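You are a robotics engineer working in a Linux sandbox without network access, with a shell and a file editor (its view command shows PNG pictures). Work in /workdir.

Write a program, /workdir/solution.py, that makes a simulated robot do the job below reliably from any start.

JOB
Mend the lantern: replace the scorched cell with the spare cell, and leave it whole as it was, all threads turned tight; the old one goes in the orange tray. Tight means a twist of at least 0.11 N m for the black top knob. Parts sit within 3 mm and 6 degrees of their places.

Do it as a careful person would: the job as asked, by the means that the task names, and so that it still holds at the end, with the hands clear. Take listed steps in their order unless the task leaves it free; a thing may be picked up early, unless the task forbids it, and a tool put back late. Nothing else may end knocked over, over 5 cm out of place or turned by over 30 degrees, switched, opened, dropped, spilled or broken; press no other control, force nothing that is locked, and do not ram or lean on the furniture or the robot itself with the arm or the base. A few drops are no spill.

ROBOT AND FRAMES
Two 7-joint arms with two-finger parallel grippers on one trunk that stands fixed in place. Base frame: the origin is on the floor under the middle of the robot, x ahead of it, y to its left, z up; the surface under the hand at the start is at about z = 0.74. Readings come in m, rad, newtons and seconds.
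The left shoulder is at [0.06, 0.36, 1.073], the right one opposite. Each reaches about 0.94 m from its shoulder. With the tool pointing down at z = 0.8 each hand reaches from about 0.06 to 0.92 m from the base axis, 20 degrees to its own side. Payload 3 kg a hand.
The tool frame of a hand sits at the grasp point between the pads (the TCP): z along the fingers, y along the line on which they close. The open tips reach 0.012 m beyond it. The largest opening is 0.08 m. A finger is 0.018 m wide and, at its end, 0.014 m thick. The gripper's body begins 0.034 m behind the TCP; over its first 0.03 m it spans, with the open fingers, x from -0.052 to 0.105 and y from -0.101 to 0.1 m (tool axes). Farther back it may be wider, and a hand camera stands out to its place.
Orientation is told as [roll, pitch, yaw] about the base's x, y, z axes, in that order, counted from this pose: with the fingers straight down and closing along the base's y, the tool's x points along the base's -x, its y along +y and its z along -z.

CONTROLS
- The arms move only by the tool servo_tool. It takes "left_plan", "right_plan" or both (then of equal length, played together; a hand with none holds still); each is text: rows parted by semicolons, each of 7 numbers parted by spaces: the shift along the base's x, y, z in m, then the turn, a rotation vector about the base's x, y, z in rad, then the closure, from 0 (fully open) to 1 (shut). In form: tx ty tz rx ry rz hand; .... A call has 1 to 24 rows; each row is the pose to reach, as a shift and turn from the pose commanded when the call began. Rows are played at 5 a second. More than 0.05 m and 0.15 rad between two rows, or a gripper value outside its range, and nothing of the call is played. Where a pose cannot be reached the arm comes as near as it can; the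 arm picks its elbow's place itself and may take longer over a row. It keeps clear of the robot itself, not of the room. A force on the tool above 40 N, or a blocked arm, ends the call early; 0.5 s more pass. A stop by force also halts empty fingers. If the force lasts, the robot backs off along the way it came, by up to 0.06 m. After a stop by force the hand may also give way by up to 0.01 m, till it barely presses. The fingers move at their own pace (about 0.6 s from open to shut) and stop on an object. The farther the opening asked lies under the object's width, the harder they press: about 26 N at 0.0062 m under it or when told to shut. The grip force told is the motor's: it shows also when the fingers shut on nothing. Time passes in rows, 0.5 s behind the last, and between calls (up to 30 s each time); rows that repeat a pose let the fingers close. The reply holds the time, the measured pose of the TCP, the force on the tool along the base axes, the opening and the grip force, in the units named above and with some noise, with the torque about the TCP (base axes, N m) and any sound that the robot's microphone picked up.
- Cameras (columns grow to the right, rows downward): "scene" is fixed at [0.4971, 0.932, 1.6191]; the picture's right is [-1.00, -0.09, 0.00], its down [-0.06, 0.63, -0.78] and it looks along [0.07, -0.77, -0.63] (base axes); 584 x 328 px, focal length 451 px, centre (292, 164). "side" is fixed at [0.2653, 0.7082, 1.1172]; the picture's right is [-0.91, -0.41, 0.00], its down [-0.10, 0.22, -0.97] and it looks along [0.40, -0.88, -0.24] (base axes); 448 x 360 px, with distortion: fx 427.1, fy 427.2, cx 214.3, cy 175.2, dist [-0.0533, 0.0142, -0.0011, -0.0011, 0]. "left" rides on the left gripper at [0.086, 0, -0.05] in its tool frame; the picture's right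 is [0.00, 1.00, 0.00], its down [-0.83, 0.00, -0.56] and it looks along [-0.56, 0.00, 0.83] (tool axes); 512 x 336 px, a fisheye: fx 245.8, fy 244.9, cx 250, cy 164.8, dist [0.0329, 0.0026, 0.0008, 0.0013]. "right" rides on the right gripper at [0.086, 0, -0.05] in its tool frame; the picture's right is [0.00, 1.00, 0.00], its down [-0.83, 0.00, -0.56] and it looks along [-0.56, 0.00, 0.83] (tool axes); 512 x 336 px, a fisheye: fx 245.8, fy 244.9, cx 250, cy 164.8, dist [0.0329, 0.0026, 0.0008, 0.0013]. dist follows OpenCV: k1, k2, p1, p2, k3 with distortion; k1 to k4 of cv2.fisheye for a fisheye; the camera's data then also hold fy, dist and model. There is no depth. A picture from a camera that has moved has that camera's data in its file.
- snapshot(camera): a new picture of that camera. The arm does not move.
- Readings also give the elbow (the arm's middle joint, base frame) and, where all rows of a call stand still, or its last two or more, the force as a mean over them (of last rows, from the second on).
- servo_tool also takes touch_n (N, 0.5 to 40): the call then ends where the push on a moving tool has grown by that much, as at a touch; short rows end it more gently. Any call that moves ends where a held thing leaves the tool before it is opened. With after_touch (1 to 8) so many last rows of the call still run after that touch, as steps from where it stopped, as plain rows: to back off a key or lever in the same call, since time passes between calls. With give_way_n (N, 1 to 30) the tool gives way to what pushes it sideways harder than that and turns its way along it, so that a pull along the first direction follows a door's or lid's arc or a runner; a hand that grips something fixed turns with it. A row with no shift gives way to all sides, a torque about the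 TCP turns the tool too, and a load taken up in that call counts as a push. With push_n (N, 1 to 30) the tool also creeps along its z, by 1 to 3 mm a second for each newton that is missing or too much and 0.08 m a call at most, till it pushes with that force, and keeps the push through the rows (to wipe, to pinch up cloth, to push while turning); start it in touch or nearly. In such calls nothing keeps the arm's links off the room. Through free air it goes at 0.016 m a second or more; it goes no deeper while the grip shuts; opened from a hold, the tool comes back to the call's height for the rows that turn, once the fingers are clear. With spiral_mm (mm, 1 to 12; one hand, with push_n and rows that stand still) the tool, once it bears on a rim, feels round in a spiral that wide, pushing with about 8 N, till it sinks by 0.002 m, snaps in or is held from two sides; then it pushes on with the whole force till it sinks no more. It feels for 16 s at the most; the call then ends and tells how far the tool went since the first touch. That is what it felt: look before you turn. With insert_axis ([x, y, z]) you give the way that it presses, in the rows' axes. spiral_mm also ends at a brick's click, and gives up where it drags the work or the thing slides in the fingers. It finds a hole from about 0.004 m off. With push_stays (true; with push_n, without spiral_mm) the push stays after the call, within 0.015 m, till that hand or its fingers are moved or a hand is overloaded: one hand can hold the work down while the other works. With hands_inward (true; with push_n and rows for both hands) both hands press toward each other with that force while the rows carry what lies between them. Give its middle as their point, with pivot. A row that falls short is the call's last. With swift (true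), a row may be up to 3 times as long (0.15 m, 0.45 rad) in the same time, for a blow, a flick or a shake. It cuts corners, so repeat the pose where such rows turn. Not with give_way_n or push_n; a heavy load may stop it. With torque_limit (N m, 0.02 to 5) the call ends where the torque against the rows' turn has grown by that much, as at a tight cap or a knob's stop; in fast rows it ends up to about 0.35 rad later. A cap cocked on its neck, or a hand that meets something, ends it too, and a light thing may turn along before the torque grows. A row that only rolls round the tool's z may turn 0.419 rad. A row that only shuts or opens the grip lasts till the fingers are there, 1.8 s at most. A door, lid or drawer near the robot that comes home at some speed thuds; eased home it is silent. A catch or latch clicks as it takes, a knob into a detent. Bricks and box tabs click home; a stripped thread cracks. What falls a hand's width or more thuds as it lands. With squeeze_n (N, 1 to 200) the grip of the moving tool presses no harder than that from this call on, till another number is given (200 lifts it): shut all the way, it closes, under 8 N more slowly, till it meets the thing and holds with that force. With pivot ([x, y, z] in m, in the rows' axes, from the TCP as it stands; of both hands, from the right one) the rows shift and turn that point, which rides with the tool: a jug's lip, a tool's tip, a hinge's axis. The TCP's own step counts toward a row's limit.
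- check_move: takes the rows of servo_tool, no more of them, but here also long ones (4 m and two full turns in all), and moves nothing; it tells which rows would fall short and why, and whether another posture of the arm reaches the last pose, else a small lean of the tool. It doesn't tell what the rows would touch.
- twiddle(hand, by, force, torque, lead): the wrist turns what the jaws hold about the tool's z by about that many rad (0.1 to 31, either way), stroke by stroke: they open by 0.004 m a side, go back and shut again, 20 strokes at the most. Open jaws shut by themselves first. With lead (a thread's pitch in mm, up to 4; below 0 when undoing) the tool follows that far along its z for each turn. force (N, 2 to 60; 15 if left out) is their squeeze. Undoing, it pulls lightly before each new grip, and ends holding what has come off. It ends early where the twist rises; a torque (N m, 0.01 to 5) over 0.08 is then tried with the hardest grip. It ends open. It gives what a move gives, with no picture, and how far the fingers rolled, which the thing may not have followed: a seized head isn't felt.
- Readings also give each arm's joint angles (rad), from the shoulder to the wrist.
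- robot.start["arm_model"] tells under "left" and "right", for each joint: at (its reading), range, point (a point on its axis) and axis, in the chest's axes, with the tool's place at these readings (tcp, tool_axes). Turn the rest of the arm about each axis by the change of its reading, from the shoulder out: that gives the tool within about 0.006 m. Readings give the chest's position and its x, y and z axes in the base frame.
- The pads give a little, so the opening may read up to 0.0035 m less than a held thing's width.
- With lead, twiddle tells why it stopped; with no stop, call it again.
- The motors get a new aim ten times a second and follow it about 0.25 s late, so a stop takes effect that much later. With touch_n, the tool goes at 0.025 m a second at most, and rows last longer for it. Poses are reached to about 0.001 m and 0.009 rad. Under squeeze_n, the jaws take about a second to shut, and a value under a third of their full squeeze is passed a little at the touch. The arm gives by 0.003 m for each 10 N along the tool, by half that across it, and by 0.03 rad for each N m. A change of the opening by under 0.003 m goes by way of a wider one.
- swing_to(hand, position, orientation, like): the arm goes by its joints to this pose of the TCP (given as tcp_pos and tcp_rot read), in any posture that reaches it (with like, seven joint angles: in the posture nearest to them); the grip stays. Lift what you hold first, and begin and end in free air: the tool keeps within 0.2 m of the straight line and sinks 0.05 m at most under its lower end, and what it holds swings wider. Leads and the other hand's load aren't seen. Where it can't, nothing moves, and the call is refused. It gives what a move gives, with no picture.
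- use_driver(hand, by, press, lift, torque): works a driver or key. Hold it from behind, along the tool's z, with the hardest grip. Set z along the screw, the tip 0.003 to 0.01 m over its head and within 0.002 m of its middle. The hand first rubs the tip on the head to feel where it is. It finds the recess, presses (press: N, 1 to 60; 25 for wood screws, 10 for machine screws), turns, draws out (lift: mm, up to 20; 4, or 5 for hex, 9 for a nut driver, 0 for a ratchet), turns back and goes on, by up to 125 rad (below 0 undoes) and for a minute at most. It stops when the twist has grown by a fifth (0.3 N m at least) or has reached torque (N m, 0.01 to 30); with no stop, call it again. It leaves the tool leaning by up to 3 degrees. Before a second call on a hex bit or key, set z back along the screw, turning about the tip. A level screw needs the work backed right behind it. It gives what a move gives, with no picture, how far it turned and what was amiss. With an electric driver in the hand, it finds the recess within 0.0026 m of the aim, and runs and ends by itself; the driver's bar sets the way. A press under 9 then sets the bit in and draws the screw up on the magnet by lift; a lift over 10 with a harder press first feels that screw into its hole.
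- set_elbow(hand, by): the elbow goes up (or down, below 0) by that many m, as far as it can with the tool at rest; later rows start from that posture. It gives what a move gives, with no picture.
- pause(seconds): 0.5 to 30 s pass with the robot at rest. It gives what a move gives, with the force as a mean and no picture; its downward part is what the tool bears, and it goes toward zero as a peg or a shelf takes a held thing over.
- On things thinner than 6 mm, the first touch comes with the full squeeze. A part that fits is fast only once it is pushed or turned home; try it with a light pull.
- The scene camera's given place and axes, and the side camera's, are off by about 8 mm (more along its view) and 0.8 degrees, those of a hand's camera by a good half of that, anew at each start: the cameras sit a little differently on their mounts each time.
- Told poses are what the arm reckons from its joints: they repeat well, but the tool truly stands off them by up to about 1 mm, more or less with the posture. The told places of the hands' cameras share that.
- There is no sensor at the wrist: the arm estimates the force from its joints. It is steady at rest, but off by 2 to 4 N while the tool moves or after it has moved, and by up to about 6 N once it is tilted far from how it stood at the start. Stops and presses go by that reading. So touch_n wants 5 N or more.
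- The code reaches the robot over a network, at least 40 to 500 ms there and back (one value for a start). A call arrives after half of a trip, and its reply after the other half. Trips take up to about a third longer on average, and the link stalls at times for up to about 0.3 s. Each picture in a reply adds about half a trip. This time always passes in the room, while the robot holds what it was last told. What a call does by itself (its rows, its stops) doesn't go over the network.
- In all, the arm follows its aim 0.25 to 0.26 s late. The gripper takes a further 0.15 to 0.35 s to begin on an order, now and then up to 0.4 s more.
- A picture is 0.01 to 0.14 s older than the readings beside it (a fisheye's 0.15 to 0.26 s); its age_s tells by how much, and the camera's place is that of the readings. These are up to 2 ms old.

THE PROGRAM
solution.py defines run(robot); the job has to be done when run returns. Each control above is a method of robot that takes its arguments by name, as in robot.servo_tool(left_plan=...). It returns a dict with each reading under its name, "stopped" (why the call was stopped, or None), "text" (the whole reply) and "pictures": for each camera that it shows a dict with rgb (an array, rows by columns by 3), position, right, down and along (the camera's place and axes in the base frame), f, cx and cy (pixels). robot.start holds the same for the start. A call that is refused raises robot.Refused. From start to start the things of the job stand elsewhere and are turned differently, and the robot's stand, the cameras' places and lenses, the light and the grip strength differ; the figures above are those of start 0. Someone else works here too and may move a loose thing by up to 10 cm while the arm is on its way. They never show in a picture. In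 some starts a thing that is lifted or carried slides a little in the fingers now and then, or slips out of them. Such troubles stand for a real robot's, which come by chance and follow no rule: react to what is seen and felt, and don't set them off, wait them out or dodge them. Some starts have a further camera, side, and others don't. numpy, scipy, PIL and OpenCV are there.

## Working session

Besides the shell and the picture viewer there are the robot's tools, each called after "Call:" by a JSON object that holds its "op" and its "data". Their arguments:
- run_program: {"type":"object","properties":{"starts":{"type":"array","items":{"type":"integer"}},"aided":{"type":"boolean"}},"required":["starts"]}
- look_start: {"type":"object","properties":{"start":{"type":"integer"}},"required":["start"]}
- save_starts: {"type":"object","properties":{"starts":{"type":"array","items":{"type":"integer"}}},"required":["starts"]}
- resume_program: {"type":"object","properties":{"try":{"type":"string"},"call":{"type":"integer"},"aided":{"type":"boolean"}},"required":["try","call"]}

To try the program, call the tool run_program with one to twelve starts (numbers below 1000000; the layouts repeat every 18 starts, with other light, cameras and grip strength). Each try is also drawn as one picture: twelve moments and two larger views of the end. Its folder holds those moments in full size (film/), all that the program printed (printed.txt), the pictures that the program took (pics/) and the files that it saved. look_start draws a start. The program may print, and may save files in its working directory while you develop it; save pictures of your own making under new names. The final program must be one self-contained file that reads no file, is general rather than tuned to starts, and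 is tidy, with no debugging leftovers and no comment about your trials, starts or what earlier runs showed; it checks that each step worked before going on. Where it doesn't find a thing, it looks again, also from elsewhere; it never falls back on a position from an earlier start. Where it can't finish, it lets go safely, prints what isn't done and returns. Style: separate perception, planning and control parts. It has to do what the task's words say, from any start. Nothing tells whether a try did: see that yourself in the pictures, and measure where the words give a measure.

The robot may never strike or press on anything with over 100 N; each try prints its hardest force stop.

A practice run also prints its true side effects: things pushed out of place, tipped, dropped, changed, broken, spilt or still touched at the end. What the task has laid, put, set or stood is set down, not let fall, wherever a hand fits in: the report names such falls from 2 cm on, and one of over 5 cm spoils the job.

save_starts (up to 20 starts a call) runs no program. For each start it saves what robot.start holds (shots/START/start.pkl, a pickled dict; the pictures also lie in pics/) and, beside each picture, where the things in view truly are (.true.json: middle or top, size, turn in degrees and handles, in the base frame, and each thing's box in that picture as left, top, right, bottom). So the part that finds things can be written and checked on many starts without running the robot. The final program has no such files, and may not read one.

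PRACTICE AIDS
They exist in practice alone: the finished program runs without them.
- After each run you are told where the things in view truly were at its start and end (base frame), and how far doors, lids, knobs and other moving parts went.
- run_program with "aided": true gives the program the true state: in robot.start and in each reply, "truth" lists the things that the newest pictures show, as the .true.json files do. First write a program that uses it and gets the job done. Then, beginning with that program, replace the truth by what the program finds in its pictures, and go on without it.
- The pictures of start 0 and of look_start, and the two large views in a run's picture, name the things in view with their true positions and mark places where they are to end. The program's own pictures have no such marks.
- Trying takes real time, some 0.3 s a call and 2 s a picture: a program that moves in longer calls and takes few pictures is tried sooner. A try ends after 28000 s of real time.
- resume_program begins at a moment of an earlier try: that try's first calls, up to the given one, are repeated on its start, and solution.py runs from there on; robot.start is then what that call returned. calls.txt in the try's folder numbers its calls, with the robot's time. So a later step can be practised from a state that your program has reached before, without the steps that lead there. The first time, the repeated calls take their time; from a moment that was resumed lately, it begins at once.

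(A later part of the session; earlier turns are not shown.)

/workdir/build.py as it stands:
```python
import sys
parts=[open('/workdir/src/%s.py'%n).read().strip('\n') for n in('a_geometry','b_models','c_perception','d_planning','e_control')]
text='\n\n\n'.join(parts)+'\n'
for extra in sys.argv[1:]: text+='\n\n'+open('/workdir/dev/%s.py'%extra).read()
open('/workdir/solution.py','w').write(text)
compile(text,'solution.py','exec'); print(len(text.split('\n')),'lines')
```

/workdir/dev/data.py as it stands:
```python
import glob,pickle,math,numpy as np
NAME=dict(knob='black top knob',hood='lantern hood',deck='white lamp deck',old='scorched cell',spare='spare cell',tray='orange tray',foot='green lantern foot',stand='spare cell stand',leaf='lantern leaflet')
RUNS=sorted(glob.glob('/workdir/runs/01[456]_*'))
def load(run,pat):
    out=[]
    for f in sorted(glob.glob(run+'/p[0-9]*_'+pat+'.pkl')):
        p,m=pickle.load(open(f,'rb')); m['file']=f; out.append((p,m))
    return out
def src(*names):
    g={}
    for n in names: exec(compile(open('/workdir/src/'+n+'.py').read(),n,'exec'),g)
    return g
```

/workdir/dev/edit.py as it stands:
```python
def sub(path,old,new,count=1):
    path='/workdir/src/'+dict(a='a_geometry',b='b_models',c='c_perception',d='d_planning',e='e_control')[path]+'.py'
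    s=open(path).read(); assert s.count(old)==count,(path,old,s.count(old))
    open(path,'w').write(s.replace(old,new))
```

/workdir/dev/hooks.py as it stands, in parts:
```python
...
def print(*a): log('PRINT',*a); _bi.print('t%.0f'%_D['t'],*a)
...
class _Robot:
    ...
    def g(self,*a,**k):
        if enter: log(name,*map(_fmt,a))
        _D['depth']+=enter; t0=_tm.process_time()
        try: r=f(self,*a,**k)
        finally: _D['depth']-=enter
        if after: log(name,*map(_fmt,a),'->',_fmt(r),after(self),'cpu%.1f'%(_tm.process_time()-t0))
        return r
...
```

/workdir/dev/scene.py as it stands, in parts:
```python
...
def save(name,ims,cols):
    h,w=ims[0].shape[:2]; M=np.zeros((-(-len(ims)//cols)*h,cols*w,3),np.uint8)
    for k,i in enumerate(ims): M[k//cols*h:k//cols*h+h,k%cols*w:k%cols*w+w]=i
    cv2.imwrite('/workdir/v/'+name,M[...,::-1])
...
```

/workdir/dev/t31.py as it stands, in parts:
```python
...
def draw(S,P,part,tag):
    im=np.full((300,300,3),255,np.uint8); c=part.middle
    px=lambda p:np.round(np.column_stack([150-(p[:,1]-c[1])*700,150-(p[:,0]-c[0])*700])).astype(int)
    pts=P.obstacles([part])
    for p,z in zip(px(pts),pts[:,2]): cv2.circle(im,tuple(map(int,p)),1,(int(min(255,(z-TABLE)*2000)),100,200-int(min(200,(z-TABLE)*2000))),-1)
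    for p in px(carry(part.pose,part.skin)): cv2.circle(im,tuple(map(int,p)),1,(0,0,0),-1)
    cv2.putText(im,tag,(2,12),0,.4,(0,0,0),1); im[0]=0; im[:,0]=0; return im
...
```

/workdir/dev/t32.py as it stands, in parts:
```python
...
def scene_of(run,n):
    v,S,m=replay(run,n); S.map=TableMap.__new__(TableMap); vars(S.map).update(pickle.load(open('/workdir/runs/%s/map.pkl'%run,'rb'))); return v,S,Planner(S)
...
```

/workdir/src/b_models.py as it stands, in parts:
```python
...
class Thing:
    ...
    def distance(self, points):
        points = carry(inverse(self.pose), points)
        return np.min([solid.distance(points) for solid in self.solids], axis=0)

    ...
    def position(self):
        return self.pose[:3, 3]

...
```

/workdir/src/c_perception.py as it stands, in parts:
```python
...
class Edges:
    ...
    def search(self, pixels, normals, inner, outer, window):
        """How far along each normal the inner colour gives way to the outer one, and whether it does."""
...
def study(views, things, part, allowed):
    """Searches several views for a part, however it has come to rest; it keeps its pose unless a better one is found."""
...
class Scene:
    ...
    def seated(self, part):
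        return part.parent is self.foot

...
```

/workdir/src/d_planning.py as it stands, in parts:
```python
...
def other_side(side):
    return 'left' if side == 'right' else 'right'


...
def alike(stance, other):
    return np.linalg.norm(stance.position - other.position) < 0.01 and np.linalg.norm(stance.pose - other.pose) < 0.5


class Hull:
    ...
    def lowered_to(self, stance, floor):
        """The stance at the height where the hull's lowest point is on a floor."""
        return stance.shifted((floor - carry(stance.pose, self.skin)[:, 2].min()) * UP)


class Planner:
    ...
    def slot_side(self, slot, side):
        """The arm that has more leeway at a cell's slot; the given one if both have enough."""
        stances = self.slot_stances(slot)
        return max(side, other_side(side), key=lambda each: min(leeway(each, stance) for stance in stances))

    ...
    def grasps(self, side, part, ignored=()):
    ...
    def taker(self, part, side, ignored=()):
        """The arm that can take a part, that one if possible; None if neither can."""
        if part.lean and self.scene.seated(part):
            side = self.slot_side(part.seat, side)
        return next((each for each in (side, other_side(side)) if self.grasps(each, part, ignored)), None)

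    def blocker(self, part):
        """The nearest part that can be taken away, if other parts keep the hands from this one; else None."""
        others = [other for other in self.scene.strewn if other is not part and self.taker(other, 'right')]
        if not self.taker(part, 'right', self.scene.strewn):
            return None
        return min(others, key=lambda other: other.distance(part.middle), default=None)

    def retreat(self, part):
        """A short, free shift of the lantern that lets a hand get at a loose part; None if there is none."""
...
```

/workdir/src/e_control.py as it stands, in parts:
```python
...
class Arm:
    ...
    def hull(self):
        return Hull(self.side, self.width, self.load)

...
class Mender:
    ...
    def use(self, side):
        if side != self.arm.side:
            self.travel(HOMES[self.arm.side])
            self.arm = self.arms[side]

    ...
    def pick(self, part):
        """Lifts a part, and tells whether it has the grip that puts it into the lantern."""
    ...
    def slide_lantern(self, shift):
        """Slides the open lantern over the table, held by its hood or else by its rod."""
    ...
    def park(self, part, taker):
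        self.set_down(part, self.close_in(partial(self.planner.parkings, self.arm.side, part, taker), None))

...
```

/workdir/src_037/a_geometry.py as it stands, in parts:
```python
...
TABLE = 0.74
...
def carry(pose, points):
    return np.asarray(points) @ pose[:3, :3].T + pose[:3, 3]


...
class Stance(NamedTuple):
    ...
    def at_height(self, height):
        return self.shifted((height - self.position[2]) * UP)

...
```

```bash
cd /workdir; cp -r src src_041; cat dev/edit.py; cat dev/hooks.py | head -80; cat dev/drop3.py; cat dev/brief.py; cat dev/t32.py
```

```text
def sub(path,old,new,count=1):
    path='/workdir/src/'+dict(a='a_geometry',b='b_models',c='c_perception',d='d_planning',e='e_control')[path]+'.py'
    s=open(path).read(); assert s.count(old)==count,(path,old,s.count(old))
    open(path,'w').write(s.replace(old,new))
# ---------------- development hooks ----------------
import pickle as _pk, time as _tm, traceback as _tb, builtins as _bi
_LOG=open('log.txt','w'); _D=dict(t=0,n=0,calls=0,depth=0,truth={},seen={},m=None)
_NAME=dict(knob='black top knob',hood='lantern hood',deck='white lamp deck',old='scorched cell',spare='spare cell',tray='orange tray',foot='green lantern foot')
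def log(*a): _LOG.write('t%.0f c%d %s%s\n'%(_D['t'],_D['calls'],' '*_D['depth'],' '.join(map(str,a)))); _LOG.flush()
def print(*a): log('PRINT',*a); _bi.print('t%.0f'%_D['t'],*a)
def _fmt(a):
    if isinstance(a,Stance): return 'S(%.4f %.4f %.4f y%.0f l%.0f)'%(*a.position,math.degrees(a.yaw),math.degrees(a.lean))
    if isinstance(a,Thing): return a.name
    if isinstance(a,(float,np.floating)): return '%.4f'%a
    if isinstance(a,list): return '[%d: %s]'%(len(a),_fmt(a[0]) if a else '')
    if isinstance(a,partial): return a.func.__name__
    if isinstance(a,View): return 'view'
    return str(a)[:60]
class _Robot:
    def __init__(s,r): s.r=r; s.start=r.start; s.Refused=r.Refused; s.learn(r.start)
    def learn(s,o):
        _D['t']=o.get('t',_D['t'])
        if 'truth' in o and o.get('pictures'):
            t=o['truth']; t=t['things'] if isinstance(t,dict) else t
            _D['seen']={a['name']:a for a in t}; _D['truth'].update(_D['seen'])
    def __getattr__(s,n):
        def call(**k):
            _D['calls']+=1
            if _D['calls']>2500: raise RuntimeError('too many calls')
            o=getattr(s.r,n)(**k); s.learn(o)
            if n=='snapshot': _D['pic']=o['pictures'][k['camera']]
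            if n=='servo_tool':
                side='right' if 'right_plan' in k else 'left'; _D['F']=o[side+'_wrist_force']
                snd=[l for l in o['text'].split('\n') if any(w in l for w in('sound','heard','thud','click','crack','out of reach'))]
                q=o[side+'_joint angles']; e=o[side+'_elbow']
                _D['qmax']=np.maximum(_D.get('qmax',0),np.abs(np.r_[q,e[1]]))
                if np.abs(o[side+'_wrist_force']).max()>12 and not any(x in [f.name for f in _tb.extract_stack()] for x in('stroke','tighten')): log('  FORCE',o[side+'_wrist_force'],o[side+'_tcp_pos'],[f.name for f in _tb.extract_stack() if f.name not in('g','call')][-6:])
                if abs(e[1])>.53 or abs(q[4])>1.9 or max(abs(q[0]),abs(q[2]))>2: log('  ELBOW',e,q,o[side+'_tcp_pos'],o[side+'_tcp_rot'])
                if o['stopped'] or snd: log('  !',(o['stopped'] or '')[:70],[x[:120] for x in snd],o[side+'_tcp_pos'],o[side+'_wrist_force'])
            if n=='check_move' and 'fall short' in o['text']: log('  check_move',o['text'][:160].replace('\n',' '))
            return o
        return call
def _errors():
    S=_D['m'].scene; out=[]
    for k,name in _NAME.items():
        a=_D['seen'].get(name); t=getattr(S,k)
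        if a is None or not t.known or t.parent is S.foot: continue
        c=np.array(a['centre'],float)
        if k=='foot':
            y=math.radians(a['yaw']); e=(t.position-c-.026*heading(y))[:2]; out.append('foot%s y%.0f/%.0f'%((e*1e3).round(1),math.degrees(wrap(t.yaw-y)),a['yaw']))
        elif k=='tray': out.append('tray%s'%((t.position-c)[:2]*1e3).round(0))
        else: out.append('%s%s%s%s'%(k,'*' if t.parent is not None and t.parent.name=='hand' else '',((t.middle-c)*1e3).round(1),' tilt%.0f/%s'%(math.degrees(math.acos(np.clip(t.axis[2],-1,1))),a.get('tilt')) if a.get('tilt',0)>2 or t.axis[2]<.999 else ''))
    return ' '.join(out).replace('[ ','[').replace('  ',' ')
def _rel():
    k,f=_D['seen'].get(_NAME['knob']),_D['seen'].get(_NAME['foot'])
    return k and f and '%.0f'%((k['yaw']-f['yaw'])%360)
def _wrap(cls,name,enter=True,after=None):
    f=getattr(cls,name)
    def g(self,*a,**k):
        if enter: log(name,*map(_fmt,a))
        _D['depth']+=enter; t0=_tm.process_time()
        try: r=f(self,*a,**k)
        finally: _D['depth']-=enter
        if after: log(name,*map(_fmt,a),'->',_fmt(r),after(self),'cpu%.1f'%(_tm.process_time()-t0))
        return r
    setattr(cls,name,g)
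for _n in('survey','take_off','identify','dispose','put_in','screw_on','straighten','inspect','search','park','pick','insert','unscrew','tighten','clear_way','retire','calibrate'): _wrap(Mender,_n)
_wrap(Mender,'check',False,lambda m:_errors())
_wrap(Mender,'watch_lantern',False,lambda m:'undone%.2f Tz%.2f F%s '%(m.undone,m.arm.twist,_D.get('F'))+'rel%s '%_rel()+_errors())
_wrap(Mender,'search',False,lambda m:_errors())
_wrap(Mender,'survey',False,lambda m:'mount%s '%(m.arm.mount*1e3).round(1)+_errors())
_wrap(Mender,'comes_off',False,lambda m:'')
_wrap(Mender,'approach',False,lambda m:_fmt(m.arm.stance))
_wrap(Arm,'lower',False,lambda a:_fmt(a.stance))
_wrap(Arm,'grip',False,lambda a:'w%.4f'%a.width)
_look=Arm.look
def _look2(self):
    v=_look(self); _D['n']+=1; S=_D['m'].scene
    state={k:(None if not getattr(S,k).known else getattr(S,k).pose,getattr(S,k).parent and getattr(S,k).parent.name) for k in _NAME}
    _pk.dump((_D['pic'],dict(side=self.side,pos=self.hand.position,axes=self.hand.pose[:3,:3],width=self.width,mount=self.mount,state=state,seat=S.old.seat,all=dict(_D['truth']),seen=list(_D['seen']))),open('p%03d_v.pkl'%_D['n'],'wb'))
    log('  look p%03d'%_D['n'],self.side,_fmt(self.stance))
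    return v
Arm.look=_look2
_fh=fit_held
# ---------------- forced tumbling drops of the small parts (development only) ----------------
_R={}
_init3=Mender.__init__
_SEED=3
_DROPS={'knob':2,'lamp deck':2,'spare cell':1}
def _init4(self,robot):
    _init3(self,robot)
    _R['rng']=np.random.default_rng(int(abs(robot.start['left_tcp_pos'][0]*1e4+robot.start['right_tcp_pos'][1]*1e7))+_SEED)
    _R['left']=dict(_DROPS); _R['force']=None
Mender.__init__=_init4
_pick=Mender.pick
def _pick2(self,part):
    rng=_R['rng']; arm=self.arm; foot=self.scene.foot
    r=_pick(self,part)
    if _R['left'].get(part.name,0) and abs(upright_lean(part)-part.lean)<.1:
        _R['left'][part.name]-=1
        for _ in range(60):
            spot=foot.position+rng.uniform(.07,.15)*heading(rng.uniform(1.2,5.1))
            lean=part.lean-rng.uniform(.75,1.0)
            st=unwound(arm.side,Stance(spot,easy_yaw(arm.side,spot,lean)+rng.uniform(-1,1),lean))
            st=arm.hull.lowered_to(st,TABLE+rng.uniform(.02,.07))
            if leeway(arm.side,st)>.01 and arm.hull.clearance(st,self.planner.obstacles())>.016: break
        else: return r
        self.travel(st,CARRY)
        log('DROP',part.name,_fmt(arm.stance))
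        arm.closure=max(0,1-(arm.width+.012)/.08)
        arm.read(arm.send(arm.robot.servo_tool,[np.zeros(6)]*4))
        arm.read(arm.send(arm.robot.servo_tool,[[0,0,.02,0,0,0],[0,0,.04,0,0,0]]))
        arm.closure=1
        arm.read(arm.send(arm.robot.servo_tool,[np.zeros(6)]))
        _R['force']=part if rng.random()<.3 else None
        arm.play([np.zeros(6)])
    return r
Mender.pick=_pick2
_fetch=Mender.fetch
def _fetch2(self,part,side,proper):
    self.locate(part)
    if _R['force'] is part and not part.upright:
        _R['force']=None
        shift=self.planner.retreat(part)
        if shift is not None: log('FORCED SLIDE'); self.slide_lantern(shift)
    return _fetch(self,part,side,proper)
Mender.fetch=_fetch2
_wrap(Mender,'slide_lantern'); _wrap(Mender,'slide_lantern',False,lambda m:'strayed %s'%m.strayed.round(3))
import sys,re
for d in sys.argv[1:]:
    print('==',d); L=open(d+'/log.txt').read().split('\n'); w=[]; mode=''
    for l in L:
        m=re.search(r'watch_lantern -> (\S+) undone(\S+) Tz(\S+) F\[.*?, .*?, (.*?)\]',l)
        if m:
            y=re.search(r'y(\S+)/(\S+) cpu',l)
            w.append('%.2f%s'%(float(m[1]),'(u%s T%s %s)'%(m[2],m[3],re.search(r'rel(\S+)',l)[1]) if mode=='t' else '')); last=y and y[2]
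            continue
        if re.search(r'look p|grip |fit_held True|lower |approach|check .*-> True|  ! stopped in row \d+ \(\w+ hand\): the force on the tool changed| pick | insert | park ',l): continue
        if w: print('     ',' '.join(w),'yaw',last); w=[]
        if 'tighten' in l: mode='t'
        if 'straighten' in l: mode=''
        print(l[:210])
from t30 import *
exec(open('t31.py').read().split('ims=[]')[0])
def scene_of(run,n):
    v,S,m=replay(run,n); S.map=TableMap.__new__(TableMap); vars(S.map).update(pickle.load(open('/workdir/runs/%s/map.pkl'%run,'rb'))); return v,S,Planner(S)
def why(P,side,part):
    hull, points, own = Hull(side, FORK), P.obstacles([part]), carry(part.pose, part.skin); out={}
    for way in np.radians(np.arange(0, 360, 20)):
        C=out[round(math.degrees(way))]=collections.Counter()
        shifts = np.outer(np.linspace(0, PUSH, 5), heading(way))
        gaps, end = [part.distance(points - shift).min() for shift in shifts], part.middle + shifts[-1]
        if min(gaps) < min(gaps[0] - 0.002, GAP): C['path']+=1; continue
        if P.scene.map.room_at(end) < 0.03: C['room']+=1; continue
        for turn, lean in itertools.product(np.radians(np.arange(0, 360, 30)), (LEANS[0], 0, CELL_LEAN)):
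            st = hull.lowered_to(Stance(part.middle, way + turn, lean), own[:, 2].min() + 0.003)
            while hull.clearance(st, own) < 0.003: st = st.shifted(-0.004 * heading(way))
            C['runup' if (part.middle - st.position) @ heading(way)>=.06 else 'start' if hull.clearance(st,points)<=.002 else 'sweep' if any(hull.clearance(st.shifted(s),points)<=.002 for s in shifts) else 'reach']+=1
    return {k:dict(v) for k,v in out.items()}
if __name__=='__main__':
  ims=[]
  for run,n in(('040_start5',94),('040_start15',85)):
    v,S,P=scene_of(run,n); ims.append(cv2.resize(draw(S,P,S.deck,run),(600,600),interpolation=0)); print(why(P,'right',S.deck))
  save('notaker.png',ims,2)
```

```bash
cd /workdir/dev; python - <<'E'
from edit import sub
sub('d','''                drawback += 0.04 * sum(alike(stance, other) for other in self.tried)
''','''                drawback += 0.04 * self.tries(stance)
''')
sub('d','''    def obstacles(self, ignored=()):''','''    def tries(self, stance):
        return sum(alike(stance, other) for other in self.tried)

    def obstacles(self, ignored=()):''')
sub('d','''        """The arm that can take a part, that one if possible; None if neither can."""
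        if part.lean and self.scene.seated(part):
            side = self.slot_side(part.seat, side)
        return next((each for each in (side, other_side(side)) if self.grasps(each, part, ignored)), None)
''','''        """The arm, that one if possible, with a grasp of a part that has not failed twice; None if neither has."""
        if part.lean and self.scene.seated(part):
            side = self.slot_side(part.seat, side)
        return next((each for each in (side, other_side(side))
                     if any(self.tries(grasp) < 2 for grasp in self.grasps(each, part, ignored))), None)
''')
sub('d','''        for length, turn in itertools.product((0.03, 0.05, 0.08), sorted(np.radians(np.arange(-120, 121, 20)), key=abs)):
''','''        turns = sorted(np.radians(np.arange(-120, 121, 20)), key=abs)
        for length, turn in itertools.product((0.03, 0.05, 0.08), turns):
''')
sub('c','''    """Searches several views for a part, however it has come to rest; it keeps its pose unless a better one is found."""''',
'''    """Searches several views for a part, however it has come to rest; only a better pose replaces its present one."""''')
sub('e','''            self.use(taker)
            if (self.pick(part) or not proper) and taker == side:
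                return
            self.park(part, side)
''','''            self.use(taker)
            stood = part.upright
            if (self.pick(part) or not proper) and taker == side:
                return
            self.park(part, side)
            if not stood:
                self.search(part)
''')
sub('e','''        elif shift is not None:
            self.slide_lantern(shift)
        else:
            self.search(part)
''','''        elif shift is not None:
            self.slide_lantern(shift)
            self.search(part)
        else:
            self.planner.tried.clear()
            self.search(part)
''')
sub('e','ATTEMPTS = 8','ATTEMPTS = 10')
E
cd ..; awk 'length>120{print FILENAME": "FNR}' src/*.py; ls runs/041_start8 | grep -v pkl | head; ls runs/041_start8/film; python dev/brief.py runs/041_start8 | tail -30 | cut -c1-200
```

```text
calls.txt
film
film.png
log.txt
pics
printed.txt
solution.py
00_0s.png
01_33s.png
02_56s.png
03_94s.png
04_132s.png
05_188s.png
06_235s.png
07_327s.png
08_461s.png
09_600s.png
10_668s.png
11_789s.png
t604 c362 PRINT Trouble: no hand can get at the spare cell.
t604 c362 put_in spare cell
t604 c362   clear_way spare cell
t604 c362    search spare cell
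t637 c377    search spare cell -> None knob[0.3 1.4 -0.1] tilt180/180 hood[-0.7 -0.5 -0.4] deck[0.7 -0.4 0.9] tilt38/39 old[-1.3 -0.2 -3.9] tilt90/90 spare[-0.9 -0.7 -0.6] tilt91/90 tray[-0. -1.] foot
t637 c377 PRINT Trouble: no hand can get at the spare cell.
t637 c377 put_in spare cell
t637 c377   clear_way spare cell
t637 c377    search spare cell
t672 c392    search spare cell -> None knob[-0.4 1.4 -0.1] tilt180/180 hood[-1.2 -0.5 -0.4] deck[0.7 -0.6 0.9] tilt38/39 old[-1.3 -0.2 -3.9] tilt90/90 spare[-1. -1. -0.7] tilt91/90 tray[-0. -1.] foot[
t672 c392 PRINT Trouble: no hand can get at the spare cell.
t672 c392 put_in spare cell
t672 c392   clear_way spare cell
t672 c392    search spare cell
t706 c407    search spare cell -> None knob[0.1 1. -0.1] tilt180/180 hood[-1. -0.4 -0.4] deck[0.5 -0.8 0.9] tilt38/39 old[-1.3 -0.2 -3.9] tilt90/90 spare[-0.7 -0.9 -0.7] tilt91/90 tray[-0. -1.] foot[0
t706 c407 PRINT Trouble: no hand can get at the spare cell.
t706 c407 put_in spare cell
t706 c407   clear_way spare cell
t706 c407    search spare cell
t741 c422    search spare cell -> None knob[-0.1 1.1 -0.1] tilt180/180 hood[-1. -0.6 -0.4] deck[0.9 -1.  0.9] tilt38/39 old[-1.3 -0.2 -3.9] tilt90/90 spare[-0.7 -1.2 -0.8] tilt91/90 tray[-0. -1.] foot
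t741 c422 PRINT Trouble: no hand can get at the spare cell.
t741 c422 put_in spare cell
t741 c422   clear_way spare cell
t741 c422    search spare cell
t773 c437    search spare cell -> None knob[0.  1. -0.1] tilt180/180 hood[-0.8 -0.9 -0.4] deck[0.8 -0.8 0.9] tilt38/39 old[-1.3 -0.2 -3.9] tilt90/90 spare[-0.6 -1. -0.9] tilt91/90 tray[-0. -1.] foot[0
t773 c437 PRINT Trouble: no hand can get at the spare cell.
t773 c437 retire
t789 c441 PRINT Not done: put the spare cell in; put the lamp deck back; put the hood back; screw the knob tight; leave the lantern as it stood; check the work.
t789 c441 QMAX [0.46 1.34 0.74 2.58 1.52 1.6  2.5  0.43]
```

View /workdir/runs/041_start8/film.png

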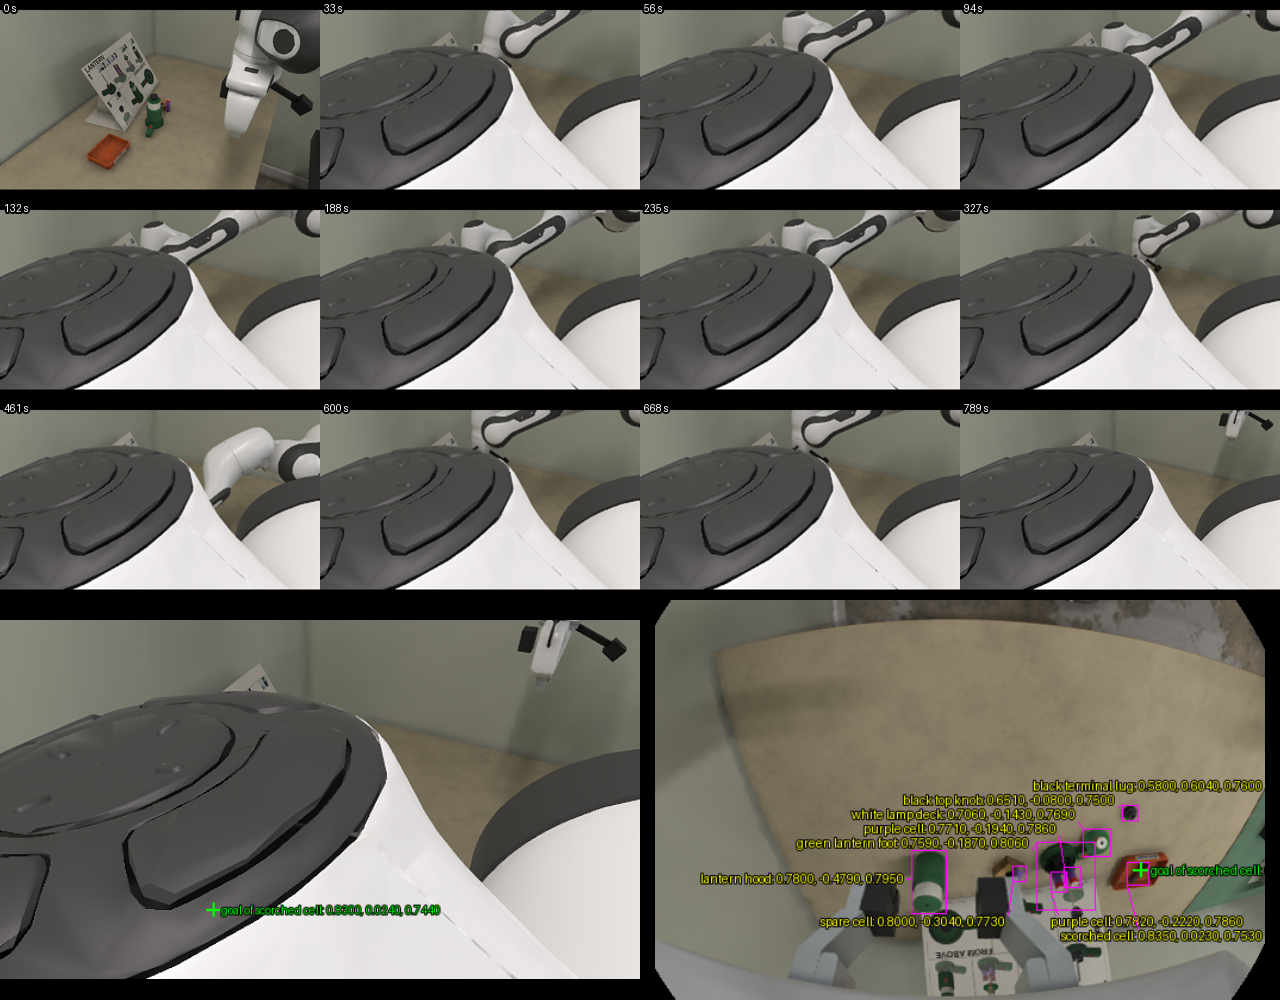

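```bash
cd /workdir/dev; python - <<'E'
from edit import sub
sub('b','''    @property
    def upright(self):''','''    @property
    def bottom(self):
        return carry(self.pose, self.skin)[:, 2].min()

    @property
    def upright(self):''')
sub('c','''    def read(self, layer, points):''','''    def bear(self, part):
        """Notes that what a part lies on, if that is not the table, is no higher than the part's bottom."""
        if 0.01 < part.bottom - TABLE < self.CLUTTER_HEIGHT + 0.005:
            under = np.linalg.norm(self.points - part.middle, axis=1) < 0.05
            self.points[under, 2] = np.minimum(self.points[under, 2], part.bottom - 0.002)

    def read(self, layer, points):''')
sub('c','''        return len(views) > 3 and study(views, self.things, part, self.possible)
''','''        found = len(views) > 3 and study(views, self.things, part, self.possible)
        if found and self.map:
            self.map.bear(part)
        return found
''')
sub('d','''        own, fitting = carry(part.pose, part.skin), []
        for stance, drawback in options:
            stance = stance.at_height(max(stance.position[2], hull.lowered_to(stance, TABLE + 0.002).position[2]))
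''','''        own, floor, fitting = carry(part.pose, part.skin), max(TABLE, part.bottom) + 0.002, []
        for stance, drawback in options:
            stance = stance.at_height(max(stance.position[2], hull.lowered_to(stance, floor).position[2]))
''')
E
cat t30.py | head -30; cat scene.py; ls ../runs/041_start8/*.pkl | tail -3; tail -25 hooks.py
```

```text
# Monte Carlo: dropped parts in all rests; is the descent free, and how many regrasps are needed?
from t15 import *
def descent(P,part,side,g):
    h=Hull(side,P.opening(part)); own=carry(part.pose,np.vstack([s.skin(.003) for s in part.solids]))
    return min(h.clearance(g.shifted(d*UP),own) for d in np.arange(0,.06,.004))
def fetch(P,S,part,side='right'):
    out=[]
    for n in range(9):
        t=P.taker(part,side)
        if t is None:
            if P.blocker(part): return out+['BLOCKER']
            t0=time.time(); p=P.pushes('right',part) or P.pushes('left',part)
            if not p: return out+['NOTAKER']
            part.put(frame(.07*heading(bearing(part.middle-p[0].position)))@part.pose); out.append('push%.1fs'%(time.time()-t0)); continue
        g=P.grasps(t,part)[0]; stood=part.upright
        if descent(P,part,t,g)<.001: return out+['%.0f'%math.degrees(g.lean),'DESCENT']
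        h=hold(S,part,g)
        out.append('%s%.0f'%(t[0],math.degrees(g.lean)))
        if stood and abs(upright_lean(part)-part.lean)<.08 and t==side: return out
        k=P.parkings(t,part,side)
        if not k: return out+['NOPARK']
        h.put(k[0].pose); part.put(come_to_rest(part))
    return out+['LOOP']
def drop2(S,P,part,rng,rmin,rmax,tilt):
    for _ in range(500):
        part.forget(); pts=P.obstacles()
        c=S.foot.position+rng.uniform(rmin,rmax)*heading(rng.uniform(math.pi/2-.4,3*math.pi/2+.4))
        ax=turned(rng.uniform(0,6.3),tilt)
        part.put(resting(part,frame(c-ax[:,2]*part.height/2,ax)))
        own=carry(part.pose,part.skin)
import sys; sys.path.insert(0,'/workdir/dev')
from data import *
import cv2,os
G=src(*[n for n in('a_geometry','b_models','c_perception','d_planning') if os.path.exists('/workdir/src/%s.py'%n)]); globals().update({k:v for k,v in G.items() if not k.startswith('__')})
def mkview(p,m,mount=np.zeros(6)):
    h=Thing('hand',gripper_solids(m['width'])); h.put(frame(m['pos'],m['axes']))
    return View(p,h,mount)
H=dict(knob=.02,hood=.11,deck=.034,old=.065,spare=.065)
def truth_scene(m,identified=True):
    A=m['all']; S=Scene()
    f=A[NAME['foot']]; y=math.radians(f['yaw']); p=np.array(f['centre'])+.026*heading(y); p[2]=TABLE
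    S.foot.put(frame(p,turned(y)))
    if identified:
        S.cells=S.cells_in(SLOTS[:2],good_cell_solids); S.old.seat=S.spare.seat=SLOTS[2]; S.seat(S.old)
    for k in H:
        a=A.get(NAME[k]); t=getattr(S,k)
        if a is None or (k=='old' and not identified): continue
        if a.get('tilt',0)>4: t.forget(); continue
        p=np.array(a['centre'])-H[k]/2*UP
        if t.seat is not None and np.linalg.norm(p-carry(S.foot.pose,t.seat))<.0025: S.seat(t)
        else:
            if abs(p[2]-TABLE)<.0015: p[2]=TABLE
            t.put(frame(p))
    a=A.get(NAME['tray'])
    if a: S.tray.put(frame([*a['centre'][:2],TABLE],turned(math.radians(a['yaw']))))
    return S
COL=np.array([[0,140,0],[255,255,255],[128,128,128],[40,40,40],[160,0,255],[255,0,0],[120,70,60],[255,128,0],[160,150,120],[0,200,255],[0,0,160]],np.uint8)
def overlay(v,things,scale=2):
    g=np.stack(np.meshgrid((np.arange(512*scale)+.5)/scale-.5,(np.arange(336*scale)+.5)/scale-.5),-1).reshape(-1,2)
    L=v.cast(things,g)[1].reshape(336*scale,512*scale)
    im=cv2.resize((255*np.clip(v.rgb/255,0,1)**.7).astype(np.uint8),None,fx=scale,fy=scale,interpolation=cv2.INTER_CUBIC)
    e=(L!=np.roll(L,1,0))|(L!=np.roll(L,1,1)); im[e]=[255,255,0]
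    return im
def save(name,ims,cols):
    h,w=ims[0].shape[:2]; M=np.zeros((-(-len(ims)//cols)*h,cols*w,3),np.uint8)
    for k,i in enumerate(ims): M[k//cols*h:k//cols*h+h,k%cols*w:k%cols*w+w]=i
    cv2.imwrite('/workdir/v/'+name,M[...,::-1])
M6=pickle.load(open('/workdir/dev/mounts6.pkl','rb'))
def get_map(r):
    S=truth_scene(load(r,'calib4')[0][1],False)
    return TableMap([mkview(p,m,M6[r]) for p,m in load(r,'survey*')+load(r,'calib*')],S.things),S
def replay(run,n):
    """view and scene as they were when picture n was taken"""
    p,m=pickle.load(open('/workdir/runs/%s/p%03d_v.pkl'%(run,n),'rb'))
    v=mkview(p,m,np.zeros(6) if m['mount'] is None else m['mount']); S=Scene()
    if m['seat'] is not None:
        S.old.seat=S.spare.seat=m['seat']; S.cells=S.cells_in([s for s in SLOTS if np.linalg.norm(s-m['seat'])>.001],good_cell_solids)
    for k in('foot','tray','knob','hood','deck','old','spare'):
        pose,par=m['state'][k]; t=getattr(S,k)
        if pose is None:
            if not(par=='lantern' and not S.foot.known): t.forget()
        else: t.put(pose,{None:None,'lantern':S.foot,'tray':S.tray,'hand':v.hand}[par])
    return v,S,m
../runs/041_start8/p094_v.pkl
../runs/041_start8/p095_v.pkl
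../runs/041_start8/p096_v.pkl
_wrap(Mender,'survey',False,lambda m:'mount%s '%(m.arm.mount*1e3).round(1)+_errors())
_wrap(Mender,'comes_off',False,lambda m:'')
_wrap(Mender,'approach',False,lambda m:_fmt(m.arm.stance))
_wrap(Arm,'lower',False,lambda a:_fmt(a.stance))
_wrap(Arm,'grip',False,lambda a:'w%.4f'%a.width)
_look=Arm.look
def _look2(self):
    v=_look(self); _D['n']+=1; S=_D['m'].scene
    state={k:(None if not getattr(S,k).known else getattr(S,k).pose,getattr(S,k).parent and getattr(S,k).parent.name) for k in _NAME}
    _pk.dump((_D['pic'],dict(side=self.side,pos=self.hand.position,axes=self.hand.pose[:3,:3],width=self.width,mount=self.mount,state=state,seat=S.old.seat,all=dict(_D['truth']),seen=list(_D['seen']))),open('p%03d_v.pkl'%_D['n'],'wb'))
    log('  look p%03d'%_D['n'],self.side,_fmt(self.stance))
    return v
Arm.look=_look2
_fh=fit_held
def fit_held(view,things,part):
    b=part.local[:3,3].copy(); ok=_fh(view,things,part); log('  fit_held',ok,((part.local[:3,3]-b)*1e3).round(1),'lean%.1f'%math.degrees(upright_lean(part))); return ok
_init=Mender.__init__
def _init2(self,robot): _D['m']=self; _init(self,robot)
Mender.__init__=_init2
_run=run
def run(robot):
    try: _run(_Robot(robot))
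    except Exception: log(_tb.format_exc()); _bi.print(_tb.format_exc()[-700:])
    log('QMAX',_D['qmax'].round(2))
    if _D['m'].scene.map: _pk.dump(vars(_D['m'].scene.map),open('map.pkl','wb'))
```

```bash
cd /workdir/dev; python - <<'E'
from edit import sub
sub('c','''            under = np.linalg.norm(self.points - part.middle, axis=1) < 0.05
            self.points[under, 2] = np.minimum(self.points[under, 2], part.bottom - 0.002)
''','''            clutter = np.isclose(self.points[:, 2], TABLE + self.CLUTTER_HEIGHT)
            self.points[clutter & (part.distance(self.points) < 0.03), 2] = part.bottom - 0.002
''')
E
cat > t40.py <<'E'
from t32 import *
v,S,P=scene_of('041_start8',96)
print(S.spare.bottom-TABLE, S.spare.middle, S.spare.axis, P.taker(S.spare,'right'))
S.map.bear(S.spare)
print(P.taker(S.spare,'right'),[(g.position.round(3),round(math.degrees(g.yaw)),round(math.degrees(g.lean))) for g in P.grasps('right',S.spare)], P.blocker(S.spare), P.retreat(S.spare))
save('notaker.png',[cv2.resize(draw(S,P,S.spare,'x'),(600,600),interpolation=0)],1)
E
OMP_NUM_THREADS=1 python t40.py
```

```text
0.022806986155505027 [ 0.79981917 -0.30456904  0.77211951] [ 0.97692341 -0.21333994 -0.01033103] None
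right [(array([ 0.818, -0.309,  0.776]), -12, 0), (array([ 0.818, -0.309,  0.776]), 168, 0)] <Part object at 0x7f313cfd02d0> [0.00084736 0.02998803 0.        ]
```

```bash
cd /workdir; awk 'length>120{print FILENAME": "FNR}' src/*.py; python build.py hooks drop3
```

```text
2231 lines
```

Call:
{"op": "run_program", "data": {"starts": [0,1,8,13,3,10], "aided": true}}

```text
start 0: the program ran to its end; ended at 1509 s after 1051 calls; force stops 0; side effects: none; picture: runs/042_start0/film.png
truly, at the start (base frame, m): green lantern foot middle [0.567, -0.096, 0.806], turned -142.0 degrees; spare cell middle [0.67, 0.0, 0.772], turned -13.0 degrees; lantern hood middle [0.546, -0.113, 0.809], turned -142.0 degrees; black top knob middle [0.546, -0.113, 0.874], turned -142.0 degrees; scrap top [0.83, 0.174, 0.744], turned -90.0 degrees; spare cell stand middle [0.73, -0.276, 0.752], turned -90.0 degrees; orange tray middle [0.83, 0.174, 0.754], turned -90.0 degrees
truly, at the end (base frame, m): green lantern foot middle [0.567, -0.098, 0.806], turned -142.0 degrees; spare cell middle [0.536, -0.1, 0.786], turned -44.0 degrees; lantern hood middle [0.545, -0.113, 0.809], turned -142.0 degrees; black top knob middle [0.546, -0.114, 0.874], turned -147.0 degrees; scorched cell middle [0.836, 0.171, 0.753], turned 77.0 degrees; scrap top [0.83, 0.174, 0.744], turned -90.0 degrees
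t222 Trouble: the knob has slipped out of the fingers.
t324 Trouble: the lamp deck has slipped out of the fingers.
t507 Trouble: the spare cell has slipped out of the fingers.
t865 Trouble: the lamp deck has slipped out of the fingers.
t1102 Trouble: the knob has slipped out of the fingers.
t1446 The knob is tight: it took about 0.22 N m.
t1509 The lantern is mended.

start 1: the program ran to its end; ended at 1960 s after 1140 calls; force stops 0; side effects: none; picture: runs/042_start1/film.png
truly, at the start (base frame, m): green lantern foot middle [0.796, -0.133, 0.806], turned -75.0 degrees; spare cell middle [0.577, -0.268, 0.772], turned 146.0 degrees; lantern hood middle [0.803, -0.159, 0.809], turned -75.0 degrees; black top knob middle [0.803, -0.159, 0.874], turned -75.0 degrees; scrap top [0.822, 0.036, 0.744], turned -12.0 degrees; orange tray middle [0.822, 0.036, 0.754], turned -12.0 degrees
truly, at the end (base frame, m): green lantern foot middle [0.794, -0.134, 0.806], turned -76.0 degrees; spare cell middle [0.784, -0.163, 0.786], turned -161.0 degrees; lantern hood middle [0.801, -0.16, 0.809], turned -75.0 degrees; black top knob middle [0.801, -0.159, 0.874], turned -43.0 degrees; scorched cell middle [0.826, 0.036, 0.753], turned 77.0 degrees; scrap top [0.822, 0.036, 0.744], turned -11.0 degrees
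t273 Trouble: the knob has slipped out of the fingers.
t401 Trouble: the lamp deck has slipped out of the fingers.
t547 Trouble: the spare cell has slipped out of the fingers.
t989 Trouble: the lamp deck has slipped out of the fingers.
t1090 Trouble: the fingers have missed the lamp deck.
t1476 Trouble: the knob has slipped out of the fingers.
t1898 The knob is tight: it took about 0.16 N m.
t1960 The lantern is mended.

start 8: the program ran to its end; ended at 1740 s after 1060 calls; force stops 0; side effects: none; picture: runs/042_start8/film.png
truly, at the start (base frame, m): green lantern foot middle [0.764, -0.18, 0.806], turned -76.0 degrees; spare cell middle [0.758, -0.308, 0.772], turned -165.0 degrees; lantern hood middle [0.77, -0.205, 0.809], turned -76.0 degrees; black top knob middle [0.77, -0.205, 0.874], turned -76.0 degrees; scrap top [0.83, 0.024, 0.744], turned -90.0 degrees
truly, at the end (base frame, m): green lantern foot middle [0.764, -0.179, 0.806], turned -78.0 degrees; spare cell middle [0.753, -0.208, 0.786], turned -179.0 degrees; lantern hood middle [0.77, -0.204, 0.809], turned -75.0 degrees; black top knob middle [0.769, -0.204, 0.874], turned -51.0 degrees; scorched cell middle [0.835, 0.024, 0.753], turned 76.0 degrees; scrap top [0.83, 0.024, 0.744], turned -90.0 degrees; copper link middle [0.505, 0.6, 0.745], turned -90.0 degrees; black terminal lug middle [0.58, 0.604, 0.76], turned -90.0 degrees
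t265 Trouble: the knob has slipped out of the fingers.
t385 Trouble: the lamp deck has slipped out of the fingers.
t528 Trouble: the spare cell has slipped out of the fingers.
t892 Trouble: the lamp deck has slipped out of the fingers.
t1276 Trouble: the knob has slipped out of the fingers.
t1668 The knob is tight: it took about 0.19 N m.
t1739 The lantern is mended.

start 13: the program ran to its end; ended at 1929 s after 1135 calls; force stops 0; side effects: none; picture: runs/042_start13/film.png
truly, at the start (base frame, m): green lantern foot middle [0.736, -0.012, 0.806], turned -56.0 degrees; spare cell middle [0.759, -0.19, 0.772], turned 156.0 degrees; lantern hood middle [0.751, -0.033, 0.809], turned -56.0 degrees; black top knob middle [0.751, -0.033, 0.874], turned -56.0 degrees; scrap top [0.83, 0.174, 0.744], turned -90.0 degrees; spare cell stand middle [0.73, -0.276, 0.752], turned -90.0 degrees; lantern leaflet middle [0.982, -0.129, 0.873], turned -82.0 degrees
truly, at the end (base frame, m): green lantern foot middle [0.738, -0.012, 0.806], turned -56.0 degrees; spare cell middle [0.738, -0.043, 0.786], turned 180.0 degrees; lantern hood middle [0.752, -0.034, 0.809], turned -53.0 degrees; black top knob middle [0.752, -0.034, 0.874], turned -108.0 degrees; scorched cell middle [0.836, 0.172, 0.753], turned 77.0 degrees; scrap top [0.83, 0.174, 0.744], turned -90.0 degrees
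t264 Trouble: the knob has slipped out of the fingers.
t386 Trouble: the lamp deck has slipped out of the fingers.
t612 Trouble: the spare cell has slipped out of the fingers.
t1070 Trouble: the lamp deck has slipped out of the fingers.
t1334 Trouble: the knob has slipped out of the fingers.
t1409 Trouble: the knob has slipped out of the fingers.
t1860 The knob is tight: it took about 0.23 N m.
t1929 The lantern is mended.

start 3: the program ran to its end; ended at 1935 s after 1191 calls; force stops 0; side effects: none; picture: runs/042_start3/film.png
truly, at the start (base frame, m): green lantern foot middle [0.726, -0.144, 0.806], turned -146.0 degrees; spare cell middle [0.833, -0.19, 0.772], turned -65.0 degrees; lantern hood middle [0.704, -0.159, 0.809], turned -146.0 degrees; black top knob middle [0.704, -0.159, 0.874], turned -146.0 degrees; scrap top [0.88, 0.024, 0.744], turned -90.0 degrees; spare cell stand middle [0.78, -0.426, 0.752], turned -90.0 degrees
truly, at the end (base frame, m): green lantern foot middle [0.73, -0.144, 0.806], turned -147.0 degrees; spare cell middle [0.699, -0.144, 0.786], turned 103.0 degrees; lantern hood middle [0.708, -0.159, 0.809], turned -148.0 degrees; black top knob middle [0.708, -0.158, 0.874], turned 132.0 degrees; scorched cell middle [0.882, 0.024, 0.753], turned 88.0 degrees; scrap top [0.88, 0.024, 0.744], turned -90.0 degrees; copper link middle [0.555, 0.6, 0.745], turned -90.0 degrees; black terminal lug middle [0.63, 0.604, 0.76], turned -90.0 degrees
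t257 Trouble: the knob has slipped out of the fingers.
t366 Trouble: the lamp deck has slipped out of the fingers.
t563 Trouble: the spare cell has slipped out of the fingers.
t619 Trouble: the right arm has fallen short.
t623 Trouble: the right arm has fallen short.
t642 Trouble: the right arm has no way there.
t1076 Trouble: the lamp deck has slipped out of the fingers.
t1523 Trouble: the knob has slipped out of the fingers.
t1859 The knob is tight: it took about 0.17 N m.
t1935 The lantern is mended.

start 10: the program ran to its end; ended at 2008 s after 1123 calls; force stops 0; side effects: none; picture: runs/042_start10/film.png
truly, at the start (base frame, m): green lantern foot middle [0.675, -0.201, 0.806], turned -101.0 degrees; spare cell middle [0.762, -0.278, 0.772], turned -125.0 degrees; lantern hood middle [0.669, -0.226, 0.809], turned -101.0 degrees; black top knob middle [0.669, -0.226, 0.874], turned -101.0 degrees; scrap top [0.83, -0.026, 0.744], turned -90.0 degrees
truly, at the end (base frame, m): green lantern foot middle [0.672, -0.2, 0.806], turned -103.0 degrees; spare cell middle [0.649, -0.221, 0.786], turned 80.0 degrees; lantern hood middle [0.666, -0.226, 0.809], turned -103.0 degrees; black top knob middle [0.666, -0.225, 0.874], turned -126.0 degrees; scorched cell middle [0.833, -0.026, 0.753], turned 73.0 degrees; scrap top [0.83, -0.026, 0.744], turned -90.0 degrees; copper link middle [0.505, 0.55, 0.745], turned -90.0 degrees; black terminal lug middle [0.58, 0.554, 0.76], turned -90.0 degrees; copper link middle [0.505, 0.66, 0.745], turned -90.0 degrees; red terminal lug middle [0.58, 0.651, 0.76], turned -90.0 degrees
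t274 Trouble: the knob has slipped out of the fingers.
t397 Trouble: the lamp deck has slipped out of the fingers.
t544 Trouble: the spare cell has slipped out of the fingers.
t629 Trouble: the lamp deck has slipped out of the fingers.
t672 Trouble: the fingers have missed the knob.
t1280 Trouble: the knob has slipped out of the fingers.
t1920 The knob is tight: it took about 0.17 N m.
t2008 The lantern is mended.
```

```bash
cd /workdir; cat dev/t13.py; cd dev; OMP_NUM_THREADS=1 python t13.py 042 2>&1 | tail -12
```

```text
import re,sys,pickle,numpy as np,glob
allp=[]
for d in sys.argv[1:]:
    L=open(d+'/log.txt').read().split('\n')
    i0=max(i for i,l in enumerate(L) if 'insert knob' in l)
    # last look before first watch_lantern
    iw=next(i for i in range(i0,len(L)) if 'watch_lantern' in L[i])
    looks=[int(re.search(r'look p(\d+)',l)[1]) for l in L[i0:iw] if 'look p' in l]
    meta=pickle.load(open(d+'/p%03d_v.pkl'%looks[-2],'rb'))[1]
    k,f=meta['all']['black top knob'],meta['all']['green lantern foot']
    rel=(k['yaw']-f['yaw'])%360; rel0=rel; tot=0; pts=[]; mode=''; und0=None
    for l in L[iw:]:
        if ' tighten' in l: mode='t'
        if 'straighten' in l: break
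        m=re.search(r'watch_lantern -> (\S+) undone(\S+) Tz(\S+) F\[.*?, .*?, (.*?)\] rel(\d+)',l)
        if not m: continue
        r=float(m[5]); step=(rel-r+20)%360-20; tot+=step; rel=r
        if mode=='t' and float(m[4])>3.5: pts.append((tot,float(m[3]),float(m[1]),float(m[2])))
    p=np.array(pts); off=p[:7,1].mean()
    print(d,'engage rel',rel0,'total %.0f'%tot,'(6.15 turns = 2214) model undone %.2f'%p[-1,3],' '.join('%.0f:%.2f%s'%(a-2214,t-off,'*' if g<-.04 else '') for a,t,g,u in p[7:]))
    allp+=[(a-2214,t-off,g) for a,t,g,u in p]
a=np.array(allp)
for lo in range(-130,30,10):
    s=a[(a[:,0]>=lo)&(a[:,0]<lo+10)]
    if len(s): print(lo,len(s),'mean %.3f sd %.3f'%(s[:,1].mean(),s[:,1].std()),'drag %.2f'%(s[:,2]<-.04).mean())
Traceback (most recent call last):
  File "/workdir/dev/t13.py", line 4, in <module>
    L=open(d+'/log.txt').read().split('\n')
      ~~~~^^^^^^^^^^^^^^
FileNotFoundError: [Errno 2] No such file or directory: '042/log.txt'
```

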